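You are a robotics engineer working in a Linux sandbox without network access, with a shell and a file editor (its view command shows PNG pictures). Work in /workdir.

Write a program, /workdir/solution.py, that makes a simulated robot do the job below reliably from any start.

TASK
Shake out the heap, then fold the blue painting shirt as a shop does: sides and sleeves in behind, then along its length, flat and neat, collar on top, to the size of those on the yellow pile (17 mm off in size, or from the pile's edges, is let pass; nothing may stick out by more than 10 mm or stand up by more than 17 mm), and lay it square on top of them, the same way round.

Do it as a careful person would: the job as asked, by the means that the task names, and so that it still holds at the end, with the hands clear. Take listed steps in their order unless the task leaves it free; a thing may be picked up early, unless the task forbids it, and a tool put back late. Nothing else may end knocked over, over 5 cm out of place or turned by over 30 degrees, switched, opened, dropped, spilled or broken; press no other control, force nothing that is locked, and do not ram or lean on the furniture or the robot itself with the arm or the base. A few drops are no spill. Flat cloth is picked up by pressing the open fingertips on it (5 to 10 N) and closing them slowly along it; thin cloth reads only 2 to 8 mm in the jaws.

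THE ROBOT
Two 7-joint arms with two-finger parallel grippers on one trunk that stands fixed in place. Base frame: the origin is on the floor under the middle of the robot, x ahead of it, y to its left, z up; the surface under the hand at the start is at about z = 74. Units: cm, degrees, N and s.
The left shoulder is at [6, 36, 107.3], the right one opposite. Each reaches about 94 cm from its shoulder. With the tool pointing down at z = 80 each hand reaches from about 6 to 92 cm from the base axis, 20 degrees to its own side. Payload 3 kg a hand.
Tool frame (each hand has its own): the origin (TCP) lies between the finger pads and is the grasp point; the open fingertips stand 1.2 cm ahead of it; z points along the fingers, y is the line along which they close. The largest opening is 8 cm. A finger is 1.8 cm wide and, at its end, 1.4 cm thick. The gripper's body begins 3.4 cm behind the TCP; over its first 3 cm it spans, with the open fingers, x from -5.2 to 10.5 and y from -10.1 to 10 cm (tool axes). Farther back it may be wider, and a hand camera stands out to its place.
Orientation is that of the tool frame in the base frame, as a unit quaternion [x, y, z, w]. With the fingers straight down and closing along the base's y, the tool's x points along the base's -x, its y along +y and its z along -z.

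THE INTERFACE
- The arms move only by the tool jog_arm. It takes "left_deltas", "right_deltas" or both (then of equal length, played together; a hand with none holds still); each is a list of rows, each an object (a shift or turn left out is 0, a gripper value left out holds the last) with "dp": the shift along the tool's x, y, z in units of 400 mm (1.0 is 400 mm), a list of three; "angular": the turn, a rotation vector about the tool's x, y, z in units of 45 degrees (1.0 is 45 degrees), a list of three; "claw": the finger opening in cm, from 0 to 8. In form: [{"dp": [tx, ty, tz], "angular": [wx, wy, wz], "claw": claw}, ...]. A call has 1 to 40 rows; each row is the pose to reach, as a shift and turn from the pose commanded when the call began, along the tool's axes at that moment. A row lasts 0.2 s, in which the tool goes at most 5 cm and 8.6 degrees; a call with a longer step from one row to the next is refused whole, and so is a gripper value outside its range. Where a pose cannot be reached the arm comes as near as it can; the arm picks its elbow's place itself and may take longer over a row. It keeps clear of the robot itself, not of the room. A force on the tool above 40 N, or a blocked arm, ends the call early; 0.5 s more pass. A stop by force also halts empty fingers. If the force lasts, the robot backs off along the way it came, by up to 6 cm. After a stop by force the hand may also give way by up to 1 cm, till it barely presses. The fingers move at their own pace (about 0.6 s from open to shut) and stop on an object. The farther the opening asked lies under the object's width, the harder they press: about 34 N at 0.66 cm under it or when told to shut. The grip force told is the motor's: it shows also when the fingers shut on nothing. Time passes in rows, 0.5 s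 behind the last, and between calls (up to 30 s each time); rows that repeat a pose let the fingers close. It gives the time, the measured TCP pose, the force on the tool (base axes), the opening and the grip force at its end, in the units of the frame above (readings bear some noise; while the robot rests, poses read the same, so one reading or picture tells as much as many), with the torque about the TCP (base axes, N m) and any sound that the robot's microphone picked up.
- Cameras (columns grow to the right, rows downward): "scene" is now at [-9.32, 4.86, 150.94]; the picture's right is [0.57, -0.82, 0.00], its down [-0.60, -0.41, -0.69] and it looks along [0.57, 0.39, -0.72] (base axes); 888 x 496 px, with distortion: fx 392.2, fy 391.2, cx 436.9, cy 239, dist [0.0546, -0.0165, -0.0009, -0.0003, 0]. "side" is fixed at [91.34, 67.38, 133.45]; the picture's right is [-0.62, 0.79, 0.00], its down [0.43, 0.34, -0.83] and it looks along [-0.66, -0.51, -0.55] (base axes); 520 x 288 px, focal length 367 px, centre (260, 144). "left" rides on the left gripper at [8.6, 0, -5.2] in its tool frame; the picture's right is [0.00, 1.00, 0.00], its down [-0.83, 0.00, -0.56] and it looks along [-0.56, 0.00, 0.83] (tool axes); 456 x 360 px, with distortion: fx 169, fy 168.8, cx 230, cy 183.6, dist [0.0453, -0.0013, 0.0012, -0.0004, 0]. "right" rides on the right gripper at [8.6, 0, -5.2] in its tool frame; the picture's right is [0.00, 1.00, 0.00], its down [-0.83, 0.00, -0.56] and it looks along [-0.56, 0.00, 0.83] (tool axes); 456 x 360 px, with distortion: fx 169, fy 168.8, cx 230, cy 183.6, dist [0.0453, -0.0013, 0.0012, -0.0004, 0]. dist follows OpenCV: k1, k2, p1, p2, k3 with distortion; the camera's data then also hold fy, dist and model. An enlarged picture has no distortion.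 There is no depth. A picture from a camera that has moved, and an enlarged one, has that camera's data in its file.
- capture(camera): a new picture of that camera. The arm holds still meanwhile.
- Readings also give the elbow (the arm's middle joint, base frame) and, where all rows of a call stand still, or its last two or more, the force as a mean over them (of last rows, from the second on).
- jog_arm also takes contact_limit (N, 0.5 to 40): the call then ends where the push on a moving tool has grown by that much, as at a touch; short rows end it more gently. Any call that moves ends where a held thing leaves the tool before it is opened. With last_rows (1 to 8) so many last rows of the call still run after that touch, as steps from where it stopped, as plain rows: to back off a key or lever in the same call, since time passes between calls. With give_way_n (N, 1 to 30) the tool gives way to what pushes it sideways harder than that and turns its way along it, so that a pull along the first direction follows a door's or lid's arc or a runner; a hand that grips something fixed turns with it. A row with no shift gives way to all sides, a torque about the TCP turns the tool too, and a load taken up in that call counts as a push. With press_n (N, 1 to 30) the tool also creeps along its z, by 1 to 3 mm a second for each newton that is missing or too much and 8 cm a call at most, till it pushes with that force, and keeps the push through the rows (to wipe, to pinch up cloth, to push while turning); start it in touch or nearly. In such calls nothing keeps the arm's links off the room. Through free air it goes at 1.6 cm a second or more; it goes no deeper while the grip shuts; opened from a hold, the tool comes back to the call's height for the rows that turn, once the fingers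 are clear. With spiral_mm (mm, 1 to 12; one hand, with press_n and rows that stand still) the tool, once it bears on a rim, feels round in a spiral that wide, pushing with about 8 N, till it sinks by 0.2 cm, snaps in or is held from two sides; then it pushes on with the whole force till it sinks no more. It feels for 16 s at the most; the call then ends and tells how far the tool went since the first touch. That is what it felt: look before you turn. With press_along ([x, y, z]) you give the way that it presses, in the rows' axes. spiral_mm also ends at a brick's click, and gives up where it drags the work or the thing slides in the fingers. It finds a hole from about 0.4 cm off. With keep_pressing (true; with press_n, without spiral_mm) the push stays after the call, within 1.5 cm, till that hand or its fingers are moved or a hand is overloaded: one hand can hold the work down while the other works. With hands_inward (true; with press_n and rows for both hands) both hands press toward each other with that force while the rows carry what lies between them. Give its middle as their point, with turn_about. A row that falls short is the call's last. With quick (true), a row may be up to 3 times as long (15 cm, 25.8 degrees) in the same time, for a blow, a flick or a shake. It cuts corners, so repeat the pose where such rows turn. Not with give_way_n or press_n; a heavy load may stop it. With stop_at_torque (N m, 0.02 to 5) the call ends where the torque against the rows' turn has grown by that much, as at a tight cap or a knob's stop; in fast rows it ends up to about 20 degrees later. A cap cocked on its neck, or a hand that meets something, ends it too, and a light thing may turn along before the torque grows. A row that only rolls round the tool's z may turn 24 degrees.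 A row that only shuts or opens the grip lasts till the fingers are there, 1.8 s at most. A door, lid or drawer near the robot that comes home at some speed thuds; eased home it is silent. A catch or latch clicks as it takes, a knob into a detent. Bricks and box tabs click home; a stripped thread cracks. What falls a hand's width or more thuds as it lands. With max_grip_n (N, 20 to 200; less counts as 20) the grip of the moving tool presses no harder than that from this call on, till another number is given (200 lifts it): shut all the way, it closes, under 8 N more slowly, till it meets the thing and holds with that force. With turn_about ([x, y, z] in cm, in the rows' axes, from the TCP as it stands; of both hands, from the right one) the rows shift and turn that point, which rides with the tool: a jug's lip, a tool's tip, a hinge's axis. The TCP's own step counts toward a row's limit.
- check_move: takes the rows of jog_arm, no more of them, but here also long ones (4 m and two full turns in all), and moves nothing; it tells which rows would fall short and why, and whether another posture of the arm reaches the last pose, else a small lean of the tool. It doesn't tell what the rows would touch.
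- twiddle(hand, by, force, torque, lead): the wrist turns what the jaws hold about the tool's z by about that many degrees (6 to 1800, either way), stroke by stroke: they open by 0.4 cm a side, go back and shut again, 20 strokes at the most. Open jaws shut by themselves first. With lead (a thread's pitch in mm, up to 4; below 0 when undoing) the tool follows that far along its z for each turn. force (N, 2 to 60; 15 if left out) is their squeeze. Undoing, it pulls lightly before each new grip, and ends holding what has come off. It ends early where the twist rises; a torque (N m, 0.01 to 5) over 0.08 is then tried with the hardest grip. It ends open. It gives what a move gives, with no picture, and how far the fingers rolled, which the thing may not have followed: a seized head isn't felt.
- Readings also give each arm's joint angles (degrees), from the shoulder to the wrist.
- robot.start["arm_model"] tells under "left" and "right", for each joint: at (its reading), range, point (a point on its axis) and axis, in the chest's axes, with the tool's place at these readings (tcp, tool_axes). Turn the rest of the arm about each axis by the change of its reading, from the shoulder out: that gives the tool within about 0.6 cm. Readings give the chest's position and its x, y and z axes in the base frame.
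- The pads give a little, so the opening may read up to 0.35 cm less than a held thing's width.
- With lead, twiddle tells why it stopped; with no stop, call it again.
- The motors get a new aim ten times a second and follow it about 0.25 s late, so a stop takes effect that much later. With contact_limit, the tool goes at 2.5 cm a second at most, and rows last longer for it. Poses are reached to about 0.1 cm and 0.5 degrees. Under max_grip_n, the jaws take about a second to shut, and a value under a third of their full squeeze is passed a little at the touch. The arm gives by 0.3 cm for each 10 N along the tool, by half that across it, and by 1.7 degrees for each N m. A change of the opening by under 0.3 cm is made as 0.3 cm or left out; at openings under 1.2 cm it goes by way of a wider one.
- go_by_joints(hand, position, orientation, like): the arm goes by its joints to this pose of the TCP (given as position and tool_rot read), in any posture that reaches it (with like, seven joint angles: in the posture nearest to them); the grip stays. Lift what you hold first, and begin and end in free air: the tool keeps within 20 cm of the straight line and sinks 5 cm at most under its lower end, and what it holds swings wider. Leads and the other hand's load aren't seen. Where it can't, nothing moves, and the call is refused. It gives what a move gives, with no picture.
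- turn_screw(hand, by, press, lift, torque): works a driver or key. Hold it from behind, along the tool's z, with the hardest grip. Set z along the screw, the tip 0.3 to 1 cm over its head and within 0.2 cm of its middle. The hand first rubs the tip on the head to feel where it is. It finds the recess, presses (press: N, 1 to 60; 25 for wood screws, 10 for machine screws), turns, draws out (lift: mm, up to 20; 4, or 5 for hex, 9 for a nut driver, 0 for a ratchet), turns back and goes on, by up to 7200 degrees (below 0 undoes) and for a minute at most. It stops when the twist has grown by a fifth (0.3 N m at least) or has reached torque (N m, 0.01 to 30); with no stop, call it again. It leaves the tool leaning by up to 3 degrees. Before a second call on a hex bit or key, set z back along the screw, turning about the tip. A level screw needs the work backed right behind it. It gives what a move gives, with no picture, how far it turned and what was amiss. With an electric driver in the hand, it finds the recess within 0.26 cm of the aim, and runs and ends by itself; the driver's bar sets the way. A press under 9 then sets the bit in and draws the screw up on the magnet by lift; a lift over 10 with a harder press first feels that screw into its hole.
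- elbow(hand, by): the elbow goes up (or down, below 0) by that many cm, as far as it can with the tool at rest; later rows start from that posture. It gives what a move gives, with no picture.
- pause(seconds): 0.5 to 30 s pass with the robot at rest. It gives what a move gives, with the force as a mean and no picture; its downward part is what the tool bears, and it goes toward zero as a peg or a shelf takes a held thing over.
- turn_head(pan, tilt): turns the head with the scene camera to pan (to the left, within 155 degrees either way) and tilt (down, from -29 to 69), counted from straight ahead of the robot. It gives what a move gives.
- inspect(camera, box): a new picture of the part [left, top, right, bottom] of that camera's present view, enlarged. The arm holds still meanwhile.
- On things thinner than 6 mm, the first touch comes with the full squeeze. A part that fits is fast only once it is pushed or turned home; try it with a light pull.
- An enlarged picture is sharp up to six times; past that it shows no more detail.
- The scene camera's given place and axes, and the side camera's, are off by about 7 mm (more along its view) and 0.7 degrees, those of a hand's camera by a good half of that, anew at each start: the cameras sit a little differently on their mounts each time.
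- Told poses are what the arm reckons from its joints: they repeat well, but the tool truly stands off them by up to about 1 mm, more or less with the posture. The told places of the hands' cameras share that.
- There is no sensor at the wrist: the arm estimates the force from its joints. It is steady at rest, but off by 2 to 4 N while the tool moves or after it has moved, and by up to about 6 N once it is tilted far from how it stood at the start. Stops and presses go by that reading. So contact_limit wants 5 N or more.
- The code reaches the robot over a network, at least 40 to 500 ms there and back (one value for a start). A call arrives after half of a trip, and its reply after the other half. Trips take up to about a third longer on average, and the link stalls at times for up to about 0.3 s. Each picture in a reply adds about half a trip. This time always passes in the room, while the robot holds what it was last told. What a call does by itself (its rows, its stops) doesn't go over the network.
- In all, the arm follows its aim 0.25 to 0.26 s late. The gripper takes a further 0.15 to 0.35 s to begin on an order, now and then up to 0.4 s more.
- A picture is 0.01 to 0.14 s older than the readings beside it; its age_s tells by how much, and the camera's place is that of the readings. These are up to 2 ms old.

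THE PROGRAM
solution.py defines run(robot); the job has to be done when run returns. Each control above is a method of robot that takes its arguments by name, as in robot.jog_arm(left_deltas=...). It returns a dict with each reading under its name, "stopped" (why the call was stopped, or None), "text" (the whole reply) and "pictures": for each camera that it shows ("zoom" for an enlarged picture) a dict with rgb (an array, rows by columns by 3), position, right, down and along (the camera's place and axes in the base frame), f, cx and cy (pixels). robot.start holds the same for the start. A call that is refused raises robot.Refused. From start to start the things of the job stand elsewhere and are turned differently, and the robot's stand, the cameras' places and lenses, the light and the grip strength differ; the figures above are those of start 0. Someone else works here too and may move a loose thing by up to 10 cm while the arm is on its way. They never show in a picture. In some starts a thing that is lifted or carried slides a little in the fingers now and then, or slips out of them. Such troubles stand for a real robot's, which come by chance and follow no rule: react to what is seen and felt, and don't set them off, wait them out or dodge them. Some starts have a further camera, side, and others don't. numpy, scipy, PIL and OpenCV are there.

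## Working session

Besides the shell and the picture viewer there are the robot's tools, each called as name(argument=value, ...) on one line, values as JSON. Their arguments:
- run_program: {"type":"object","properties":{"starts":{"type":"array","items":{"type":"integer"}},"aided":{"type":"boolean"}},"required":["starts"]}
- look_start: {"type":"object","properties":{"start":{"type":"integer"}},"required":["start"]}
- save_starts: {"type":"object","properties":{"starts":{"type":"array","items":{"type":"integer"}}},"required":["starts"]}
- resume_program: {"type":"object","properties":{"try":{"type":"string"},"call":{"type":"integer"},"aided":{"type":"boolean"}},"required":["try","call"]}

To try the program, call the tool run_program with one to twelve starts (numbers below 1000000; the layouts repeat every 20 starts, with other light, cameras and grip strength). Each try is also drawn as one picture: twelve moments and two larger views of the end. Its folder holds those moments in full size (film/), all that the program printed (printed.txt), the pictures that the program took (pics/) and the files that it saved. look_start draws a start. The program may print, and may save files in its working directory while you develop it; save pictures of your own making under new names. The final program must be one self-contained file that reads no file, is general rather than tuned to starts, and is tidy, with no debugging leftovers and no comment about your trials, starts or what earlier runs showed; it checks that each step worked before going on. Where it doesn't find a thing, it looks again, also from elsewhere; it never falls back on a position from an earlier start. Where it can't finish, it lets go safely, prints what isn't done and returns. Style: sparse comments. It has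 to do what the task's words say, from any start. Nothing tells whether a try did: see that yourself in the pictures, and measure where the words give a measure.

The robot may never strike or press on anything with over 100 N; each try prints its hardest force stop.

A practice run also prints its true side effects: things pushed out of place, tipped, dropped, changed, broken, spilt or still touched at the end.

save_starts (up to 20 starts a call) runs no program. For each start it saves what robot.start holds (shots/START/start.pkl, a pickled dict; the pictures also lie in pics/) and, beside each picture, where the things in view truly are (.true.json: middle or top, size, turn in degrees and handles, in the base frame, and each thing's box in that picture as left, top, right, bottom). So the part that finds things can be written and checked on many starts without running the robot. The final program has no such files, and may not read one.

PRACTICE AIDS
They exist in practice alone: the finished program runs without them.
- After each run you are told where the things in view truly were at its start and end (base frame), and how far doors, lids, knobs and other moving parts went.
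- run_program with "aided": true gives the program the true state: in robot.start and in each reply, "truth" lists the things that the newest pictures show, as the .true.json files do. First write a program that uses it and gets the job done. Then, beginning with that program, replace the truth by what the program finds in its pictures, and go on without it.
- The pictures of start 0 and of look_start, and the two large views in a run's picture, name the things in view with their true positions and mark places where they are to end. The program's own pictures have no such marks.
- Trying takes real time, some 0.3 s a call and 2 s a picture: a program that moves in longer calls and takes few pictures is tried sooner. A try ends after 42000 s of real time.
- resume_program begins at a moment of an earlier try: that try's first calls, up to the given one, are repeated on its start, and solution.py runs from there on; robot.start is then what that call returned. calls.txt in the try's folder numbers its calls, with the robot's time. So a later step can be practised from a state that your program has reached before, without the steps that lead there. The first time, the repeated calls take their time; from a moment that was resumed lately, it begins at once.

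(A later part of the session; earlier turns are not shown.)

View /workdir/dev/v.jpg

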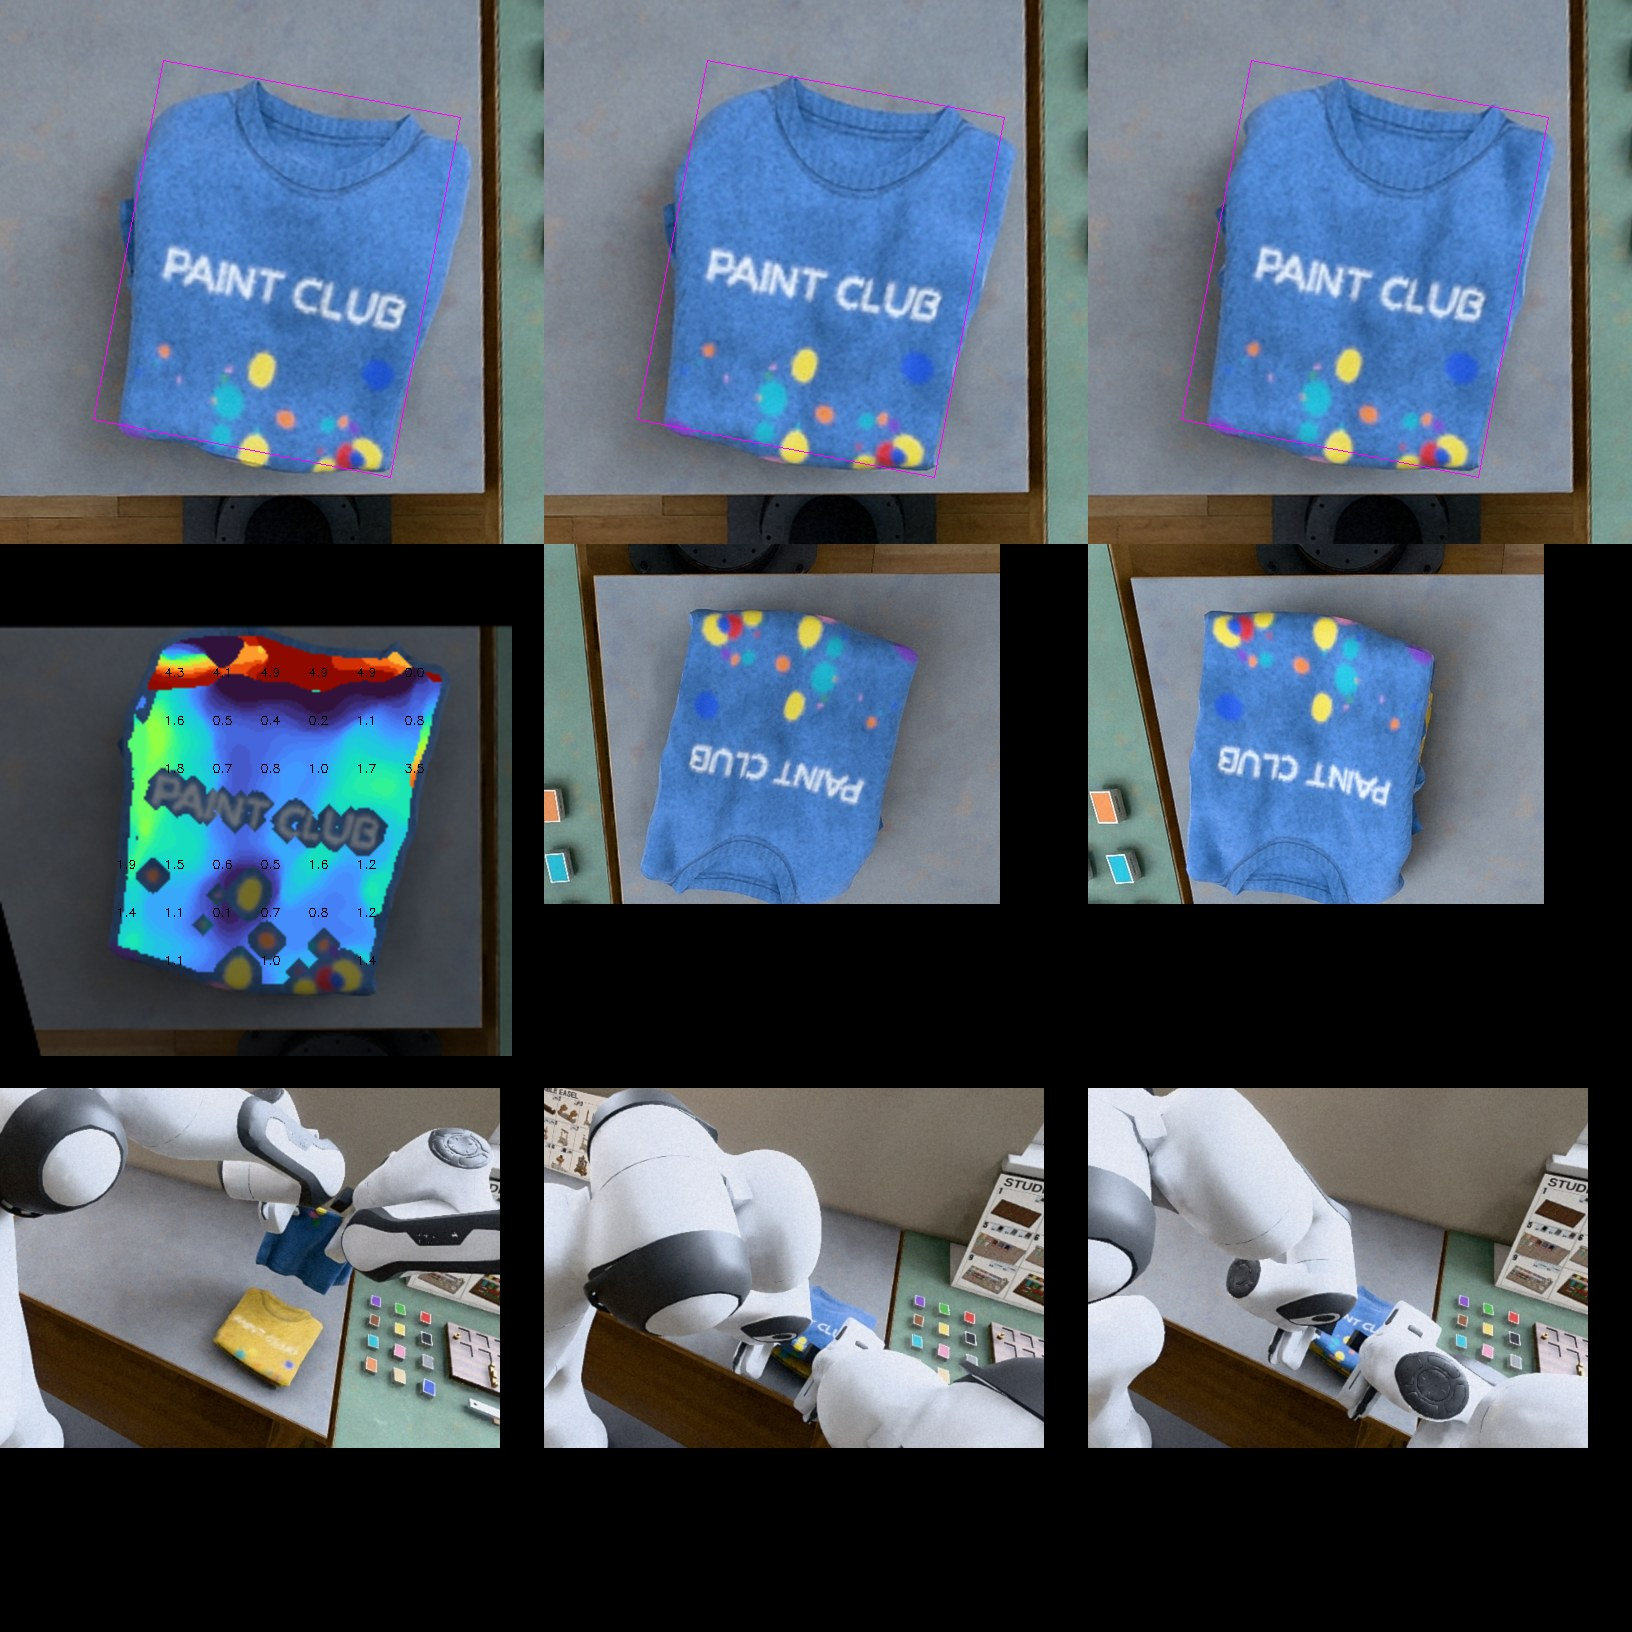

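```bash
cd /workdir/src; wc -l *.py; cat a_head.py; cat d_job.py
```

```text
   54 a_head.py
  194 b_vision.py
  176 c_motion.py
  534 d_job.py
    4 ed.py
  127 mock2.py
   92 mock3.py
   24 seq.py
   15 t1.py
   15 t2.py
    3 t3.py
    3 t4.py
    8 tc.py
   19 tv.py
   30 v.py
   25 y_all.py
   22 y_back.py
   21 y_pat.py
   27 y_pin.py
   12 y_place.py
   82 z_dev.py
 1487 total
"""Shakes out the blue shirt, folds it like the yellow ones and lays it on their pile.

Lengths are in cm and angles in degrees, in the base frame. A hand's pose is the array
[x, y, z, yaw, lean_x, lean_y, opening]: at yaw 0 the fingers close along y and the camera is
toward -x; the lean points where the fingers point, and its length is their tilt.
"""
from contextlib import suppress
from itertools import product

import cv2
import numpy as np
from scipy import ndimage as ndi
from scipy.spatial.transform import Rotation

TABLE = 74.0
TIME_LIMIT = 300
HANDS = ('left', 'right')
SHOULDER = {'left': np.array([6, 36, 107.3]), 'right': np.array([6, -36, 107.3])}
DOWN = Rotation.from_quat([0, 1, 0, 0])
HAND_CAMERA = np.array([8.6, 0, -5.2])
HAND_HULL = np.array([[10.4, 2, -3.9], [10.4, -2, -3.9], [3, 10, -3.7], [3, -10, -3.7],
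                      [-3, 10, -3.7], [-3, -10, -3.7], [-5.2, 0, -3.4]])
ELBOW_UP = [0, 0, 0, 120, 0, 60, 0]
PARK = np.array([60., -28, 100, 20, 0, 0, 8])
WORK_AREA = np.array([60., 42])
SPREAD = 0.6  # by this much the folded strip widens when it is lifted
CELL = 0.2
GRID = np.stack(np.meshgrid(np.arange(24, 104, CELL), np.arange(-24, 92, CELL), indexing='ij'), -1)


class Setback(Exception):
    """A step did not come out as planned."""


class Miss(Setback):
    """A pinch caught nothing."""


def unit(angle):
    return np.array([np.cos(np.radians(angle)), np.sin(np.radians(angle))])


def heading(vector):
    return np.degrees(np.arctan2(vector[1], vector[0]))


def near(angle, middle, period=360):
    return (angle - middle + period / 2) % period - period / 2 + middle


def norm(vector):
    return np.linalg.norm(vector, axis=-1)


# ---------------------------------------------------------------- the job

class Job:
    def __init__(self, robot):
        self.robot = robot
        self.arms = Arms(robot)
        self.camera_error = np.zeros(2)
        self.front = self.pile = None
        self.misses = 0

    # ---- room around the hands

    def surface(self, point, margin=0.0):
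        return self.pile.top if self.pile and self.pile.distance(point) < margin else TABLE

    def clearance(self, pose):
        return min(point[2] - self.surface(point, 0.3) for point in pose[:3] + attitude(pose).apply(HAND_HULL))

    def carry(self, hand, point, height, yaw, lean=(0, 0)):
        """A pose for the closed hand, leaning as far as reach needs and high enough to touch nothing."""
        for extra in range(0, 70, 3):
            pose = tips_at(point, height, yaw, lean + extra * unit(outward(hand, point)))
            if stretch(hand, pose) < 70.2:
                break
        return shifted(pose, up=max(0, 0.5 - self.clearance(pose)))

    def grips(self, hand, point, yaw, opening, tilt=0, twists=(0, -15, 15, -30, 30)):
        """Poses that pinch at a point, best first; the hand tilts only about the line it closes along."""
        found = []
        for twist in twists:
            for limit, lean in product((70.7, 71.4), sorted(range(-34, 28), key=lambda lean: abs(lean - tilt))):
                pose = tips_at(point, self.surface(point) + 0.3, yaw + twist, lean * unit(yaw + twist), opening)
                if stretch(hand, pose) < limit and self.clearance(pose) > 0:
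                    found.append((abs(twist) + abs(lean - tilt) + 15 * limit, pose))
                    break
        return [pose for _, pose in sorted(found, key=lambda option: option[0])]

    def descend(self, plans, gap=0.7):
        """Brings the open hands down on the grips of the first plan that is in reach; returns its rest."""
        for grips, rest in plans:
            low = {hand: pose - np.r_[attitude(pose).apply([0, 0, gap]), 0, 0, 0, 0] for hand, pose in grips.items()}
            # The right hand gets under the left forearm before that comes down.
            high = {hand: shifted(pose, up=24 if hand == 'left' and len(low) > 1 else 7) for hand, pose in low.items()}
            for hand, pose in high.items():
                while stretch(hand, pose) > 71:
                    pose[:2] -= unit(outward(hand, pose))
            if self.arms.reaches([high, low, grips, *rest]):
                self.arms.move(high, low)
                return rest
        raise Setback('the hands cannot reach the next grip')

    def withdraw(self):
        """Takes the empty hands up and out of each other's way."""
        left, right = (self.arms.pose[hand] for hand in HANDS)
        key = {'left': shifted(left, up=max(0, 96 - left[2]), opening=8)}
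        if norm(right[:3] - PARK[:3]) > 3:
            key['right'] = shifted(right, (PARK[:2] - right[:2]) / 4, max(0, 88 - right[2]), 8)
        while stretch('left', key['left']) > 70.5:
            key['left'][:2] -= unit(outward('left', left))
        return key

    # ---- looking

    def look(self, point, height=48, yaw=0):
        """An enlarged picture by the left hand from above a point, with the right hand parked."""
        pose = np.r_[point, TABLE + height, yaw, -19 * unit(yaw), 8].astype(float)
        pose[:3] -= attitude(pose).apply(HAND_CAMERA)
        while stretch('left', pose) > 70:
            pose[:2] -= 0.5 * unit(outward('left', pose))
        self.arms.move(self.withdraw(), {'left': pose, 'right': PARK}, exact=False)
        self.arms.settle('right', PARK)
        self.arms.settle('left', pose)
        return self.corrected(self.robot.inspect(camera='left', box=[88, 8, 372, 232])['pictures']['zoom'])

    def corrected(self, picture):
        shift = self.camera_error @ [picture['right'], picture['down']]
        return dict(picture, position=np.asarray(picture['position']) + shift)

    def survey(self):
        """Finds the table's edge, the offset of the hand camera and the pile."""
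        self.robot.turn_head(pan=28, tilt=40)
        turned, straight = (self.look(WORK_AREA - (3, 0), yaw=yaw) for yaw in (-180, 0))
        heaps = [find_cloth(picture, 'blue', find_table_front(straight), TABLE + 2) for picture in (turned, straight)]
        if all(heaps) and norm(heaps[0].centre - heaps[1].centre) < 2.5:
            error = (heaps[0].centre - heaps[1].centre) / 2
            self.camera_error = np.linalg.solve(np.array([straight['right'], straight['down']])[:, :2].T, error)
        self.front = find_table_front(self.corrected(straight))
        self.see_pile()

    def see_pile(self):
        top = self.pile.top if self.pile else TABLE + 4
        centre = self.pile.centre if self.pile else None
        for _ in range(3):
            if centre is None:
                centre = self.search('yellow', top)
            picture = self.look(centre, 36)
            shape = find_cloth(picture, 'yellow', self.front, top - 2)
            centre = shape and shape.centre
            if shape and not shape.cut_off:
                top = self.pile.top if self.pile else self.feel_height(centre)
                self.pile = Pile(find_cloth(picture, 'yellow', self.front, top - 2) or shape, top)
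                return
        raise Setback('the yellow pile is not in view')

    def feel_height(self, point):
        above = shifted(self.carry('left', point, TABLE + 10, 0), opening=3)
        self.arms.move({'left': above})
        with suppress(Setback):
            self.arms.jog({'left': [shifted(above, up=-down) for down in np.arange(0.3, 9.5, 0.3)]}, contact_limit=7)
        return TABLE + 10 - (above[2] - self.arms.pose['left'][2])

    def search(self, colour, height=TABLE + 0.3):
        """The rough place of a cloth from wide pictures, taken from elsewhere if need be."""
        for point in (None, WORK_AREA - (0, 25), WORK_AREA + (5, 20)):
            if point is not None:
                self.look(point)
            for camera in ('left', 'scene'):
                shape = find_cloth(self.robot.capture(camera=camera)['pictures'][camera], colour, self.front, height)
                if shape:
                    return (shape.points.min(0) + shape.points.max(0)) / 2
        raise Setback(f'the {colour} cloth is not in view')

    def see_shirt(self, point=WORK_AREA):
        for _ in range(3):
            shirt = find_cloth(self.look(point), 'blue', self.front)
            if shirt and not shirt.cut_off:
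                break
            point = self.search('blue')
        if not shirt:
            raise Setback('the blue shirt is not in view')
        return shirt

    # ---- shaking out

    def tip_grips(self, hand, shirt, tip):
        """Grips across a tip of the cloth; after a miss they lie deeper and are turned."""
        inward = heading(shirt.points[norm(shirt.points - tip) < 5].mean(0) - tip)
        point = tip + (2.3 + 0.6 * (self.misses % 4)) * unit(inward)
        yaw = easy_yaw(hand, point, inward + 90 + 35 * (self.misses % 2))
        # Close to the shoulder an upright hand would be in line with the forearm.
        tilt = np.clip(2.5 * (43 - norm(point - SHOULDER[hand][:2])), 0, 22)
        tilt *= -np.sign(unit(yaw) @ unit(outward(hand, point)))
        return self.grips(hand, point, yaw, 4, tilt, (0, -25, 25, -50, 50, -80, 80))

    def trail(self, shirt, tip):
        """Shakes the shirt by one tip and drags it out, with that tip ending near the right arm."""
        self.descend((({'left': grip}, []) for grip in self.tip_grips('left', shirt, tip)), gap=1.6)
        self.arms.pinch(['left'], 9)
        start, end = np.array([self.front + 23, 72]), self.near_spot(7, 7)
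        self.arms.move({'left': shifted(self.arms.pose['left'], up=20)}, {'left': tips_at(start, TABLE + 56, 0)},
                       holding=['left'])
        self.arms.shake(['left'], 12, 3)
        self.arms.move(*({'left': tips_at(start + (end - start) * part, TABLE + height, 0, (-lean, 0)), 'step': 4}
                         for part, height, lean in ((0.03, 50, 0), (0.5, 23, 5), (1, 2, 16))), holding=['left'])
        self.arms.release({'left': np.zeros(2)})

    def near_spot(self, inset, gap):
        """A place by the table's edge, as near to the right arm as the pile allows."""
        spot = np.array([self.front + inset, 23])
        while min(self.pile.distance(spot + (along, 0)) for along in (0, 6, 12)) < gap:
            spot[1] += 0.5
        return spot

    def ends(self, shirt):
        """The two points of the outline that lie farthest apart, the first in reach of the right hand."""
        points = shirt.outline[shirt.outline[:, 0] > self.front + 0.5]
        apart = norm(points[:, None] - points) * (norm(points - SHOULDER['right'][:2]) < 82)[:, None]
        apart *= points[:, None, 1] < points[:, 1] - 15
        first, second = np.unravel_index(apart.argmax(), apart.shape)
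        return points[first], points[second]

    def spread(self, shirt, ends):
        """Shakes the shirt by two ends, pulled straight, and lays it down; returns where the ends lie."""
        def hold(point, height, way):
            return {'right': self.carry('right', point, TABLE + height, 55, 12 * unit(55)),
                    'left': self.carry('left', point + span * unit(way), TABLE + height, 0)}

        rights, lefts = (self.tip_grips(hand, shirt, end) for hand, end in zip(('right', 'left'), ends))
        self.descend(({'right': right, 'left': left}, []) for right, left in product(rights[:3], lefts[:2]))
        self.arms.pinch(HANDS, 9)
        span = norm(fingertips(self.arms.pose['left']) - fingertips(self.arms.pose['right']))
        way, end = heading(ends[1] - ends[0]), self.near_spot(4, 4)
        self.arms.move(hold(ends[0] + (0, 2), 13, way), hold(end + (16, -2), 43, 80), holding=HANDS)
        span = self.arms.pull_taut(50)
        self.arms.shake(HANDS, 12, 2)
        self.arms.move(hold(end + (29, -3), 37, 70), dict(hold(end + (12, 0), 13, 84), step=4),
                       dict(hold(end, 2, 90), step=3.5), holding=HANDS)
        self.arms.release({hand: np.zeros(2) for hand in HANDS})
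        return np.array([end - (0, 2), end + (0, span + 2)])

    def shake_out(self, shirt, collar, laid):
        """One step toward a shirt that shows its collar; returns where the ends lie if it was laid by two."""
        ends = np.array(self.ends(shirt))
        on_table = shirt.outline[shirt.outline[:, 0] > self.front + 1]
        if collar:
            offset = on_table - collar.middle
            score = np.abs(offset @ unit(collar.facing + 90)) - np.abs(offset @ unit(collar.facing) + 10)
        elif len(laid) > 2 or laid and norm(ends - laid[-1]).max() < 4.5:
            score = np.abs((on_table - ends[0]) @ unit(heading(ends[1] - ends[0]) + 90))
        elif norm(ends[1] - ends[0]) > 33:
            return laid + [self.spread(shirt, ends)]
        else:
            score = norm(on_table - shirt.centre)
        self.trail(shirt, on_table[score.argmax()])
        return []

    # ---- laying out by the shoulders

    def shoulder_hold(self, span, point, height, way, apart=8, lean=(0, 0)):
        return {'right': self.carry('right', point, TABLE + height, way, apart * unit(way) + lean),
                'left': self.carry('left', point + span * unit(way), TABLE + height, way - 180, -apart * unit(way))}

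    def shoulder_plans(self, collar, right_near):
        right, left = sorted(collar.grips, key=lambda point: norm(point - right_near))
        way = near(heading(left - right), 100)
        show = np.array([self.front + 19.5, 25])
        rest = [self.shoulder_hold(collar.span, right, 8, way + np.clip(82 - way, -15, 15)),
                self.shoulder_hold(collar.span, (right + show) / 2, 27, (way + 2 * 82) / 3),
                self.shoulder_hold(collar.span, show, 47, 82)]
        return [({'right': r, 'left': l}, rest) for tilt in (6, 18)
                for r in self.grips('right', right, way, 4, tilt)[:3]
                for l in self.grips('left', left, way - 180, 4, tilt)[:1]]

    def take_shoulders(self, plans):
        """Holds the shirt up by its shoulders and shakes it; tells whether its front faces the robot."""
        rest = self.descend(plans)
        self.arms.pinch(HANDS, 9)
        self.arms.move(*rest, holding=HANDS)
        self.arms.shake(HANDS, 10, 2)
        picture = self.robot.capture(camera='scene')['pictures']['scene']
        left, right = (self.arms.pose[hand][:3] for hand in HANDS)
        chest = project(picture, np.array([left, right, right - (0, 0, 36), left - (0, 0, 36)]))
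        inside = cv2.fillConvexPoly(np.zeros(picture['rgb'].shape[:2], np.uint8), chest.astype(np.int32), 1) > 0
        colours = balanced(np.log(picture['rgb'].astype(np.float32) + 8), ~inside)
        return count_spots(ndi.binary_dilation(inside, iterations=8) & (colours[..., 2] - colours[..., 0] > 0.45)) >= 4

    def lay_crosswise(self, span):
< truncated lines 315-334 >
...([self.front - 5.5, y + 2.5])
        course = ((start, 45), (start, 31), (start + (end - start) * 0.65, 9), (end, 1.8))
        self.arms.move(*(dict(self.shoulder_hold(span, point, height, 87, 12), step=4) for point, height in course),
                       holding=HANDS)
        self.arms.release({hand: np.zeros(2) for hand in HANDS}, rise=5)

    def lay_out(self):
        """Works from any state to a shirt that lies face up, with its collar away from the robot."""
        laid, regrip = [], None
        while self.in_time():
            shirt = self.see_shirt()
            collar = find_collar(shirt, 3.7, 7 if regrip is None else 13)
            plans = collar and self.shoulder_plans(collar, SHOULDER['right'][:2] if regrip is None else regrip)
            try:
                if not plans:
                    laid, regrip = self.shake_out(shirt, collar, laid), None
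                elif not self.take_shoulders(plans):
                    laid, regrip = [], self.lay_crosswise(collar.span)[1]
                elif min(collar.flanks) < 5.5 and regrip is None:
                    laid, regrip = [], self.lay_crosswise(collar.span)[0]
                else:
                    return self.lay_flat(collar.span)
                self.misses = 0
            except Setback as setback:
                self.recover(setback)
        raise Setback('the shirt could not be laid out in time')

    def draw_on_table(self):
        """Draws the shirt by its neck until the hem is on the table."""
        for _ in range(3):
            shirt = self.see_shirt(WORK_AREA - (0, 4))
            collar = find_collar(shirt, 0, 16)
            if not collar or abs(near(collar.facing, 0)) > 30:
                raise Setback('the shirt does not lie flat')
            if shirt.points[:, 0].min() > self.front + 1:
                return shirt, collar
            on_table = collar.middle[0] - self.front
            self.tug(collar.back - 1.5 * unit(collar.facing), max(2 * self.pile.length + 2.5 - on_table, 4))
        raise Setback('the hem hangs over the edge')

    def tug(self, point, distance):
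        self.descend(({'left': grip}, []) for grip in self.grips('left', point, -90, 4))
        self.arms.pinch(['left'], 9)
        self.arms.move(*(dict(left=self.carry('left', point + (distance * part, 0), TABLE + height, -90), step=2.5)
                         for part, height in ((0.2, 1.5), (0.8, 1.5), (1, 0.7))), holding=['left'])
        self.arms.release({'left': np.zeros(2)}, rise=6)

    # ---- folding

    def fold_behind(self, shirt, line, side, heights, swings, goal=None):
        """Lifts the shirt along a line from hem to shoulder and lays it again with the outer part under it."""
        way = heading(line[1] - line[0])
        along, inward = unit(way), unit(way - 90 * side)
        hem, shoulder = (shirt.rim(np.mean(line, axis=0), sign * along) - 1.5 * sign * along for sign in (-1, 1))
        span = norm(shoulder - hem) + 0.4
        end, end_way = goal or (hem - 0.8 * inward, way)
        back = unit(end_way - 90 * side)

        def hold(point, way, lifts, swings, twist, lean, roll=0):
            right = point + (2.2 + swings[0]) * back
            left = point + span * unit(way) + (1.7 + swings[1]) * back
            left += (right - left) * (1 - span / np.hypot(norm(left - right), lifts[1] - lifts[0]))
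            return {'right': self.carry('right', right, TABLE + lifts[0], way + twist,
                                        lean * unit(way + twist) + roll * back),
                    'left': self.carry('left', left, TABLE + lifts[1], way)}

        def plans():
            for right, left, roll in product(self.grips('right', hem, way, 5, 8, (0, 15, 30))[:3],
                                             self.grips('left', shoulder, way, 4, 0, (0, -15))[:1], (15, 15 - 30 * side)):
                hand = right[3] - way, norm(right[4:6])
                yield {'right': right, 'left': left}, [
                    hold(hem, way, (3, 3), (0.5, 0.5), *hand),
                    hold((hem + end) / 2, (way + end_way) / 2, 0.75 * np.array(heights), np.array(swings) / 2, *hand),
                    hold(end, end_way, heights, swings, *hand, roll),
                    dict(hold(end, end_way, (4, 5), (6, 7), *hand, roll), step=3),
                    dict(hold(end, end_way, (1.2, 1.3), (0, 0), *hand), step=2)]

        rest = self.descend(plans())
        self.arms.pinch(HANDS, 10, creep=inward)
        self.arms.move(*rest, holding=HANDS)
        self.arms.release({'left': -2.5 * back, 'right': -3 * back}, 3.5)

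    def strip_site(self):
        """Hem corner and direction for the first folded edge: clear of the pile, and near the right arm."""
        pile, sites = self.pile, []
        for way, y in product(range(0, 16, 2), np.arange(20, 32, 0.25)):
            along, across = unit(way), unit(way + 90)
            corner = np.array([self.front + 2.2 + pile.width * along[1], y])
            if min(pile.distance(corner + a * along) for a in range(0, 46, 2)) > 1.3:
                hem, middle = (norm(corner + a * along + b * across - SHOULDER['right'][:2])
                               for a, b in ((2, pile.width - 1.5), (pile.length - 2, 2)))
                sites.append((max(hem - 3, middle), way, corner))
        if not sites:
            raise Setback('there is no room beside the pile')
        _, way, corner = min(sites, key=lambda site: site[0])
        return corner, way

    def fold_first_side(self):
        """Folds the right side behind; returns the hem corner and direction of the folded edge."""
        shirt, collar = self.draw_on_table()
        width = self.pile.width - SPREAD
        way = heading(collar.middle - shirt.centre)
        corners = [shirt.farthest(unit(way + turn)) for turn in (135, -135)]
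        hem = np.mean(corners, axis=0)
        way, length = heading(collar.middle - hem), norm(collar.middle - hem)
        if norm(corners[0] - corners[1]) < 1.5 * width or length < 1.75 * self.pile.length:
            raise Setback('the shirt does not lie flat')
        if count_spots(shirt.plain) < 4:
            raise Setback('the shirt lies face down')
        across = unit(way + 90)
        corner, site = self.strip_site()
        line = [hem - (width / 2 - 0.3) * across, collar.middle - width / 2 * across]
        self.fold_behind(shirt, line, -1, (14, 23), (18, 25), (corner + 1.5 * unit(site), site))
        return corner, site

    def fold_second_side(self, corner, site):
        """Folds the left side behind; returns the middle and direction of the strip."""
        shirt = self.see_shirt(corner + 23 * unit(site) + 12 * unit(site + 90))
        width = self.pile.width - SPREAD
        point, facing = shirt.side(site - 90)
        along, across = unit(facing + 90), -unit(facing)
        if np.percentile((shirt.points - point) @ across, 0.2) < -1:
            raise Setback('the first side is not folded in')
        point = point + along * ((shirt.centre - point) @ along)
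        line = [point - 20 * along + (width - 0.5) * across, point + 20 * along + (width - 0.1) * across]
        self.fold_behind(shirt, line, 1, (13, 18), (13, 15))
        return point + width / 2 * across, facing + 90

    def measure_strip(self, middle, way):
        """The middle of the line for the last fold, the strip's direction and its width there."""
        shirt = self.see_shirt(middle)
        (a, facing_a), (b, facing_b) = shirt.side(way - 90), shirt.side(way + 90)
        way = (facing_a + facing_b) / 2
        along, across = unit(way), unit(way + 90)
        local = (shirt.outline - (a + b) / 2) @ np.array([along, across]).T
        if not -2.4 < np.ptp(local[:, 1]) - self.pile.width < 1.5:
            raise Setback('the sides are not folded to the size of the pile')
        middle = (a + b) / 2 + (local[:, 0].max() - self.pile.length - 0.9) * along
        a, b = shirt.rim(middle, -across), shirt.rim(middle, across)
        return (a + b) / 2, way, norm(b - a)

    def lay_on_pile(self, middle, way):
        """Lifts the strip by its middle and lays it on the pile with the lower half under the collar's half."""
        self.see_pile()
        middle, way, width = self.measure_strip(middle, way)
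        pile, reach = self.pile, width / 2 - 4.2
        ahead = unit(pile.facing)

        def hold(point, height, way, right, twist, lean, apart):
            across = unit(way + 90)
            return {'right': self.carry('right', point - (right + 0.2) * across, height, way + 90 + twist,
                                        apart[0] * across + lean * unit(way)),
                    'left': self.carry('left', point + (reach + 0.2) * across, height, way - 90,
                                       -apart[1] * across + lean * unit(way))}

        def plans():
            rights = [(offset, grip) for offset in reach + np.arange(3) for grip in self.grips(
                'right', middle - offset * unit(way + 90), way + 90, 7.2, 15, (0, -10, -20, -35, 15))[:2]]
            for (offset, right), (lean, last) in product(rights, ((25, 35), (25, 22), (15, 10))):
                twist, tilt = right[3] - way - 90, norm(right[4:6])
                apart = (tilt, np.clip(34 - tilt, 8, 24))
                rest = [hold(middle, TABLE + 5, way, offset, twist, 0, apart),
                        hold(middle, pile.top + 25, way, offset, twist, lean / 2, (17, 17))]
                for place, height, tip, step in ((pile.length / 2, 25, lean, 4), (pile.length / 2 + 1.3, 21, lean, 3),
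                                                 (-3, 6.5, lean, 3), (2.6 - pile.length / 2, 1.1, last, 2)):
                    key = hold(pile.at(place, 0), pile.top + height, pile.facing, offset, twist / 2, tip, (17, 17))
                    rest.append(dict(key, step=step))
                for left in self.grips('left', middle + reach * unit(way + 90), way - 90, 7.2, apart[1])[:1]:
                    yield {'right': right, 'left': left}, rest

        rest = self.descend(plans())
        self.arms.pinch(HANDS, 10)
        self.arms.move(*rest[:3], holding=HANDS)
        self.arms.move(*rest[3:], holding=HANDS)
        held = dict(self.arms.pose)
        self.arms.move(*({hand: shifted(held[hand], -back * ahead, up, 3) for hand in HANDS}
                         for back, up in ((0, 0.5), (1.5, 1), (3, 2), (4, 9))))

    def pat(self):
        keys = []
        for place in ((-2, 4.5), (2, 4.5), (6, 4.5), (4.5, 0), (6, -4.5), (2, -4.5), (-2, -4.5), (-8, -4.5), (0, 0), (-8, 4.5)):
            pose = shifted(self.carry('left', self.pile.at(*place), self.pile.top + 1, self.pile.facing), opening=3)
            keys += [{'left': shifted(pose, up=up)} for up in (4, 0, 0, 4)]
        self.arms.move({'left': shifted(keys[0]['left'], up=5)}, *keys)

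    def nudge(self, place, side):
        """Pushes a side of the folded shirt in where it hangs over the pile."""
        pile = self.pile
        course = ((4.5, 6, 4.6), (4.5, -0.5, 4), (1.3, -0.5, 1), (1, 0.3, 0.5), (-0.2, 0.3, 0.6), (-0.2, 0.3, 1), (2, 0.5, 2), (3, 6, 4))
        self.arms.move(*({'left': shifted(self.carry('left', pile.at(place, side * (pile.width / 2 + out)), pile.top + up,
                                                     pile.facing - 90), opening=3), 'step': step} for out, up, step in course))

    def see_result(self):
        """The outline of the folded shirt along and across the pile."""
        pile = self.pile
        shirt = find_cloth(self.look(pile.centre, 36), 'blue', self.front, pile.top + 1)
        if not shirt:
            raise Setback('the shirt is not on the pile')
        return (shirt.outline - pile.centre) @ np.array([unit(pile.facing), unit(pile.facing + 90)]).T

    def square_up(self):
        """Pats the shirt flat and pushes in what hangs over; returns how far its edges lie beyond the pile's."""
        pile = self.pile
        for attempt in range(4):
            outline = self.see_result()
            over = np.r_[outline.max(0), -outline.min(0)] - np.tile([pile.length, pile.width], 2) / 2
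            print('over', np.round(over, 1))
            sides = [side for side, beyond in ((1, over[1]), (-1, over[3])) if 0.8 < beyond < 3.2]
            if attempt == 0:
                self.pat()
            elif attempt == 3 or not sides:
                return over
            else:
                for side in sides:
                    bulge = outline[side * outline[:, 1] > np.max(side * outline[:, 1]) - 0.5]
                    self.nudge(np.clip(np.median(bulge[:, 0]), -8, 8), side)

    # ---- the whole

    def let_go(self):
        """Puts down whatever the hands hold, on the free part of the table."""
        held = [hand for hand in HANDS if self.arms.holds(hand)]
        pose = dict(self.arms.pose)
        free = {hand: shifted(pose[hand], up=max(0, 86 - pose[hand][2]), opening=8) for hand in HANDS if hand not in held}
        if free:
            self.arms.move(free)
        if held and max(pose[hand][2] for hand in held) > self.surface(pose[held[0]], -99) + 5:
            way = np.array([48, 27 if 'right' in held else 45]) - pose[held[-1]][:2]
            away = {'right': PARK} if held == ['left'] else {'left': np.r_[55, 62, 105, 0, 0, 0, 8.]} if held == ['right'] else {}
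            self.arms.move(dict(away, **{hand: shifted(pose[hand], up=max(0, 100 - pose[hand][2])) for hand in held}),
                           *({hand: self.carry(hand, pose[hand][:2] + way, TABLE + height, pose[hand][3]) for hand in held}
                             for height in (34, 8)))
        if held:
            self.arms.release({hand: np.zeros(2) for hand in held})

    def in_time(self):
        return self.arms.state['time_s'] < TIME_LIMIT

    def recover(self, setback):
        print(f'Trying again, as {setback}.')
        self.misses += isinstance(setback, Miss)
        self.let_go()

    def insist(self, step, *arguments):
        """Takes a step anew if its pinch misses."""
        for _ in range(2):
            try:
                return step(*arguments)
            except Miss as miss:
                self.recover(miss)
        return step(*arguments)

    def work(self):
        while True:
            try:
                self.lay_out()
                edge = self.insist(self.fold_first_side)
                strip = self.insist(self.fold_second_side, *edge)
                self.insist(self.lay_on_pile, *strip)
                return self.square_up()
            except Setback as setback:
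                if not self.in_time():
                    raise
                self.recover(setback)


def run(robot):
    job = Job(robot)
    try:
        job.survey()
        job.work()
        print('The folded shirt lies on the pile.')
    except (Setback, robot.Refused) as trouble:
        print(f'Not done: {trouble}.')
        with suppress(Setback, robot.Refused):
            job.let_go()
        with suppress(Setback, robot.Refused):
            job.arms.move(job.withdraw())
```

```bash
cd /workdir/src; cat c_motion.py; cat build.sh; cat z_dev.py; cat y_all.py
```

```text
# ---------------------------------------------------------------- moving

def attitude(pose):
    yaw, lean_x, lean_y = np.radians(pose[3:6])
    return Rotation.from_rotvec([lean_y, -lean_x, 0]) * Rotation.from_rotvec([0, 0, yaw]) * DOWN


def tips_at(point, height, yaw, lean=(0, 0), opening=0.0):
    """The pose that has the fingertips around a point, with their lowest edge at this height."""
    pose = np.r_[point, 0, yaw, lean, opening].astype(float)
    axes = attitude(pose).as_matrix()
    pose[:2] -= 0.9 * axes[:2, 2]
    pose[2] = height + np.abs(axes[2]) @ (0.9, opening / 2 + 1.4, 1.2)
    return pose


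def fingertips(pose):
    return pose[:2] + 0.9 * attitude(pose).apply([0, 0, 1])[:2]


def shifted(pose, way=(0, 0), up=0.0, opening=None):
    pose = pose + np.r_[way, up, 0, 0, 0, 0]
    if opening is not None:
        pose[6] = opening
    return pose


def stretch(hand, pose):
    """Distance from shoulder to wrist; the arm is straight at about 71.7."""
    axis = attitude(pose).apply([0, 0, 1])
    arm = pose[:3] - 21 * axis - SHOULDER[hand]
    return np.hypot(norm(arm - (arm @ axis) * axis) - 8.8, arm @ axis)


def outward(hand, point):
    return heading(point[:2] - SHOULDER[hand][:2])


def easy_yaw(hand, point, yaw):
    """Of the two yaws that close along the same line, the one in the middle of the wrist's range."""
    return near(yaw, outward(hand, point) + (30 if hand == 'right' else -30), 180)


def turn_between(a, b):
    return abs(b[3] - a[3]) + norm(b[4:6] - a[4:6])


class Arms:
    """Moves the hands in step through keys: dicts of a pose per hand and, if wanted, a 'step' per row."""

    def __init__(self, robot):
        self.robot = robot
        self.pose = {hand: np.r_[np.zeros(6), robot.start[hand + '_grip_width']] for hand in HANDS}
        self.read(robot.start)

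    def read(self, reply):
        self.state = reply
        for hand in HANDS:
            turn = Rotation.from_quat(reply[hand + '_tool_rot'])
            axis = turn.apply([0, 0, 1])
            lean = np.degrees(np.arctan2(norm(axis[:2]), -axis[2])) * unit(heading(axis))
            yaw = -(attitude(np.r_[0, 0, 0, 0, lean]).inv() * turn).as_rotvec(degrees=True)[2]
            old = self.pose[hand]
            self.pose[hand] = np.r_[reply[hand + '_position'], near(yaw, old[3]), lean, old[6]]

    def grip(self, hand):
        return self.state[hand + '_grip_width']

    def holds(self, hand):
        return self.pose[hand][6] == 0 and self.grip(hand) > 0.08

    def trace(self, keys, coarse=False):
        paths = {hand: [self.pose[hand]] for hand in HANDS if any(hand in key for key in keys)}
        for key in keys:
            step, turn = (30, 45) if coarse else (key.get('step', 4.6), 8.4)
            legs = [(path, key.get(hand, path[-1])) for hand, path in paths.items()]
            count = max(int(max(norm(end[:3] - path[-1][:3]) / step, turn_between(path[-1], end) / turn)) + 1
                        for path, end in legs)
            for path, end in legs:
                leg = np.linspace(path[-1], end, count + 1)[1:]
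                leg[:, 6] = end[6]
                path.extend(leg)
        return {hand: path[1:] for hand, path in paths.items()}

    def rows(self, paths):
        calls = {}
        for hand, path in paths.items():
            start = self.pose[hand]
            back, opening, turn = attitude(start).inv(), start[6], np.zeros(3)
            rows = calls[hand + '_deltas'] = []
            for pose in path:
                short = (back * attitude(pose)).as_rotvec(degrees=True)
                turn = min(short, short * (1 - 360 / max(norm(short), 1e-6)), key=lambda way: norm(way - turn))
                rows.append({'dp': (back.apply(pose[:3] - start[:3]) / 40).tolist(), 'angular': (turn / 45).tolist()})
                if pose[6] != opening:
                    opening = rows[-1]['claw'] = float(pose[6])
        return calls

    def reaches(self, keys):
        paths = {hand: path[:40] for hand, path in self.trace(keys, coarse=True).items()}
        return 'every row is in reach' in self.robot.check_move(**self.rows(paths))['text']

    def jog(self, paths, **options):
        reply = self.robot.jog_arm(**self.rows(paths), **options)
        for hand, path in paths.items():
            self.pose[hand] = path[-1]
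        self.read(reply)
        if reply['stopped']:
            raise Setback(f"a move was stopped: {reply['stopped']}")

    def move(self, *keys, holding=(), exact=True):
        paths = self.trace(keys)
        while any(paths.values()):
            count = max(1, min(sum(turn_between(self.pose[hand], pose) < 165 for pose in path[:40])
                               for hand, path in paths.items()))
            self.jog({hand: path[:count] for hand, path in paths.items()})
            for hand, path in paths.items():
                if exact and norm(self.pose[hand][:3] - path[count - 1][:3]) > 1.5:
                    raise Setback(f'the {hand} hand fell short')
            paths = {hand: path[count:] for hand, path in paths.items()}
        self.check(holding)

    def check(self, hands):
        for hand in hands:
            if not self.holds(hand):
                raise Setback(f'the {hand} hand has no hold of the cloth')

    def shake(self, hands, depth, times):
        paths = {hand: [shifted(self.pose[hand], up=-depth), self.pose[hand]] * times + [self.pose[hand]] * 2
                 for hand in hands}
        self.jog(paths, quick=True)
        self.check(hands)

    def pull_taut(self, most):
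        """Moves the left hand away from the right one until the cloth pulls; returns their distance."""
        apart = fingertips(self.pose['left']) - fingertips(self.pose['right'])
        way, start = unit(heading(apart)), self.pose['left']
        path = [shifted(start, way * more) for more in np.arange(0.5, most - norm(apart), 0.5)[:40]]
        if path:
            with suppress(Setback):
                self.jog({'left': path}, contact_limit=5)
        self.check(HANDS)
        return norm(fingertips(self.pose['left']) - fingertips(self.pose['right'])) - 1

    def pinch(self, hands, force, creep=np.zeros(2)):
        """Presses the open fingertips on the cloth and shuts them slowly; creep keeps one finger in place."""
        count = int((max(self.pose[hand][6] for hand in hands) - 1.2) / 0.5)
        paths = {}
        for hand in hands:
            pose = self.pose[hand]
            openings = [pose[6], *np.linspace(pose[6], 1.2, count + 1), 0]
            paths[hand] = [shifted(pose, creep * (pose[6] - max(opening, 0.6)) / 2, 0, opening) for opening in openings]
        self.jog(paths, press_n=force)
        if not all(map(self.holds, hands)):
            raise Miss('a pinch caught nothing')

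    def release(self, sweeps, opening=4.0, rise=8):
        """Opens, strokes the pinched ridge flat and rises."""
        low = {}
        for hand in sweeps:
            pose = self.pose[hand]
            low[hand] = shifted(pose, up=abs(attitude(pose).as_matrix()[2, 1]) * opening / 2, opening=opening)
        self.move(low, *({hand: shifted(low[hand], sweep * part, up) for hand, sweep in sweeps.items()}
                         for part, up in ((0.5, 0), (1, 0), (1, rise))))

    def settle(self, hand, pose):
        """Goes to a pose by the joints if the arm has not got there, or only in a twisted posture."""
        joints = self.state[hand + '_joint angles']
        if abs(joints[2]) > 60 or abs(joints[4]) > 90 or norm(self.pose[hand][:3] - pose[:3]) > 1.5:
            with suppress(self.robot.Refused):
                reply = self.robot.go_by_joints(hand=hand, position=pose[:3].tolist(), like=ELBOW_UP,
                                                orientation=attitude(pose).as_quat().tolist())
                self.pose[hand] = pose
                self.read(reply)


#!/bin/bash
cd /workdir/src; cat a_head.py b_vision.py c_motion.py d_job.py "$@" > /workdir/solution.py
cat a_head.py b_vision.py c_motion.py d_job.py > /tmp/clean.py


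# ================================================================ dev epilogue
import sys as _sys, time as _time, pickle as _pickle, traceback as _tb
_T0 = _time.time()
_plain_run = run


def _where():
    f, names = _sys._getframe(2), []
    while f:
        if f.f_code.co_name not in ('run', 'work', 'jog', 'move', '<genexpr>', '<listcomp>', 'call', '<module>', 'stage', 'reaches', 'insist', 'lay_out') and f.f_globals is globals():
            names.append(f.f_code.co_name)
        f = f.f_back
    return '/'.join(names[::-1])


class Logged:
    def __init__(self, robot):
        self.r, self.start, self.Refused, self.n = robot, robot.start, robot.Refused, 0

    def __getattr__(self, name):
        def call(**kw):
            tag = _where()
            reply = getattr(self.r, name)(**kw)
            self.n += 1
            if name == 'check_move':
                if 'every row' not in reply['text']:
                    print(f'  #{self.n} CHECK {tag}: ' + reply['text'].replace('\n', ' ')[:260])
                return reply
            if name in ('capture', 'inspect'):
                print(f'  #{self.n} {name} {kw.get("camera")} {tag}')
                for t in reply.get('truth') or []:
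                    if 'blue painting' in t['name']:
                        print('     truth', *(f'{k}={t.get(k)}'.replace(' ', '') for k in ('corners', 'own_corners', 'neck', 'top_z')))
                        break
                return reply
            s = f'#{self.n} t={reply["time_s"]:.1f} r={_time.time() - _T0:.0f} {tag if name == "jog_arm" else name}'
            for h in HANDS:
                s += ' | %s %s w%.2f F%s q%s' % (h[0], np.round(reply[h + '_position'], 1).tolist(), reply[h + '_grip_width'],
                                                 np.round(reply[h + '_contact_force']).astype(int).tolist(),
                                                 np.round(reply[h + '_joint angles']).astype(int)[[2, 4, 5]].tolist())
            print(s.replace(', ', ','), reply['stopped'] or '', flush=True)
            for where, cameras in SNAP.items():
                if name == 'jog_arm' and tag.endswith(where):
                    for camera in cameras:
                        self.r.capture(camera=camera)
                        self.n += 1
                        print(f'  #{self.n} snap {camera}')
            return reply
        return call


def run(robot):
    try:
        stage(Logged(robot))
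    except Exception:
        print(_tb.format_exc())


def sideviews(job):
    """Low oblique views of the finished pile."""
    pile = job.pile
    for way in (pile.facing - 90, pile.facing):
        target = np.r_[pile.centre, pile.top]
        for yaw in (way,):
            pose = np.r_[0, 0, 0, yaw, 35 * unit(yaw), 8].astype(float)
            axes = attitude(pose)
            pose[:3] = target - 30 * axes.apply([-0.56, 0, 0.83]) - axes.apply(HAND_CAMERA)
            pose[2] = max(pose[2], pile.top + 9)
            key = {'left': pose}
            if job.arms.reaches([key]):
                job.arms.move(key, exact=False)
                job.robot.inspect(camera='left', box=[128, 90, 332, 250])


def stereo(job, centre, top):
    for side in (-1, 1):
        pose = np.r_[centre + (-4, 6 * side), top + 30, 0, -15, 0, 8].astype(float)
        pose[:3] -= attitude(pose).apply(HAND_CAMERA)
        job.arms.move(job.withdraw(), {'left': pose, 'right': PARK}, exact=False)
        job.robot.inspect(camera='left', box=[125 - 32 * side, 35, 335 - 32 * side, 205])

SNAP = {'spread/shake': ['scene'], 'lay_flat': ['scene'], 'lay_crosswise': ['scene'], 'lay_on_pile': ['scene']}
TIME_LIMIT = 215
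_find_collar = find_collar


def find_collar(shape, flank, misfit):
    best = _find_collar(shape, flank, misfit)
    loose = _find_collar(shape, 0, 30)
    print('   area %.0f' % (shape.mask.sum() * CELL ** 2), 'collar', best and round(best.misfit, 1), 'loose',
          loose and (round(loose.misfit, 1), np.round(loose.flanks, 1).tolist(), np.round(loose.middle).tolist(), round(loose.facing)))
    return best


def stage(robot):
    global Job
    plain = Job
    jobs = []
    Job = lambda robot: jobs.append(plain(robot)) or jobs[0]
    _plain_run(robot)
    job = jobs[0]
    p = job.pile
    print('front', job.front, 'err', job.camera_error, 'pile', p.centre, p.facing, p.length, p.width, p.top)
    if p.distance(job.arms.pose['left']) < 12:
        stereo(job, p.centre, p.top + 2)
```

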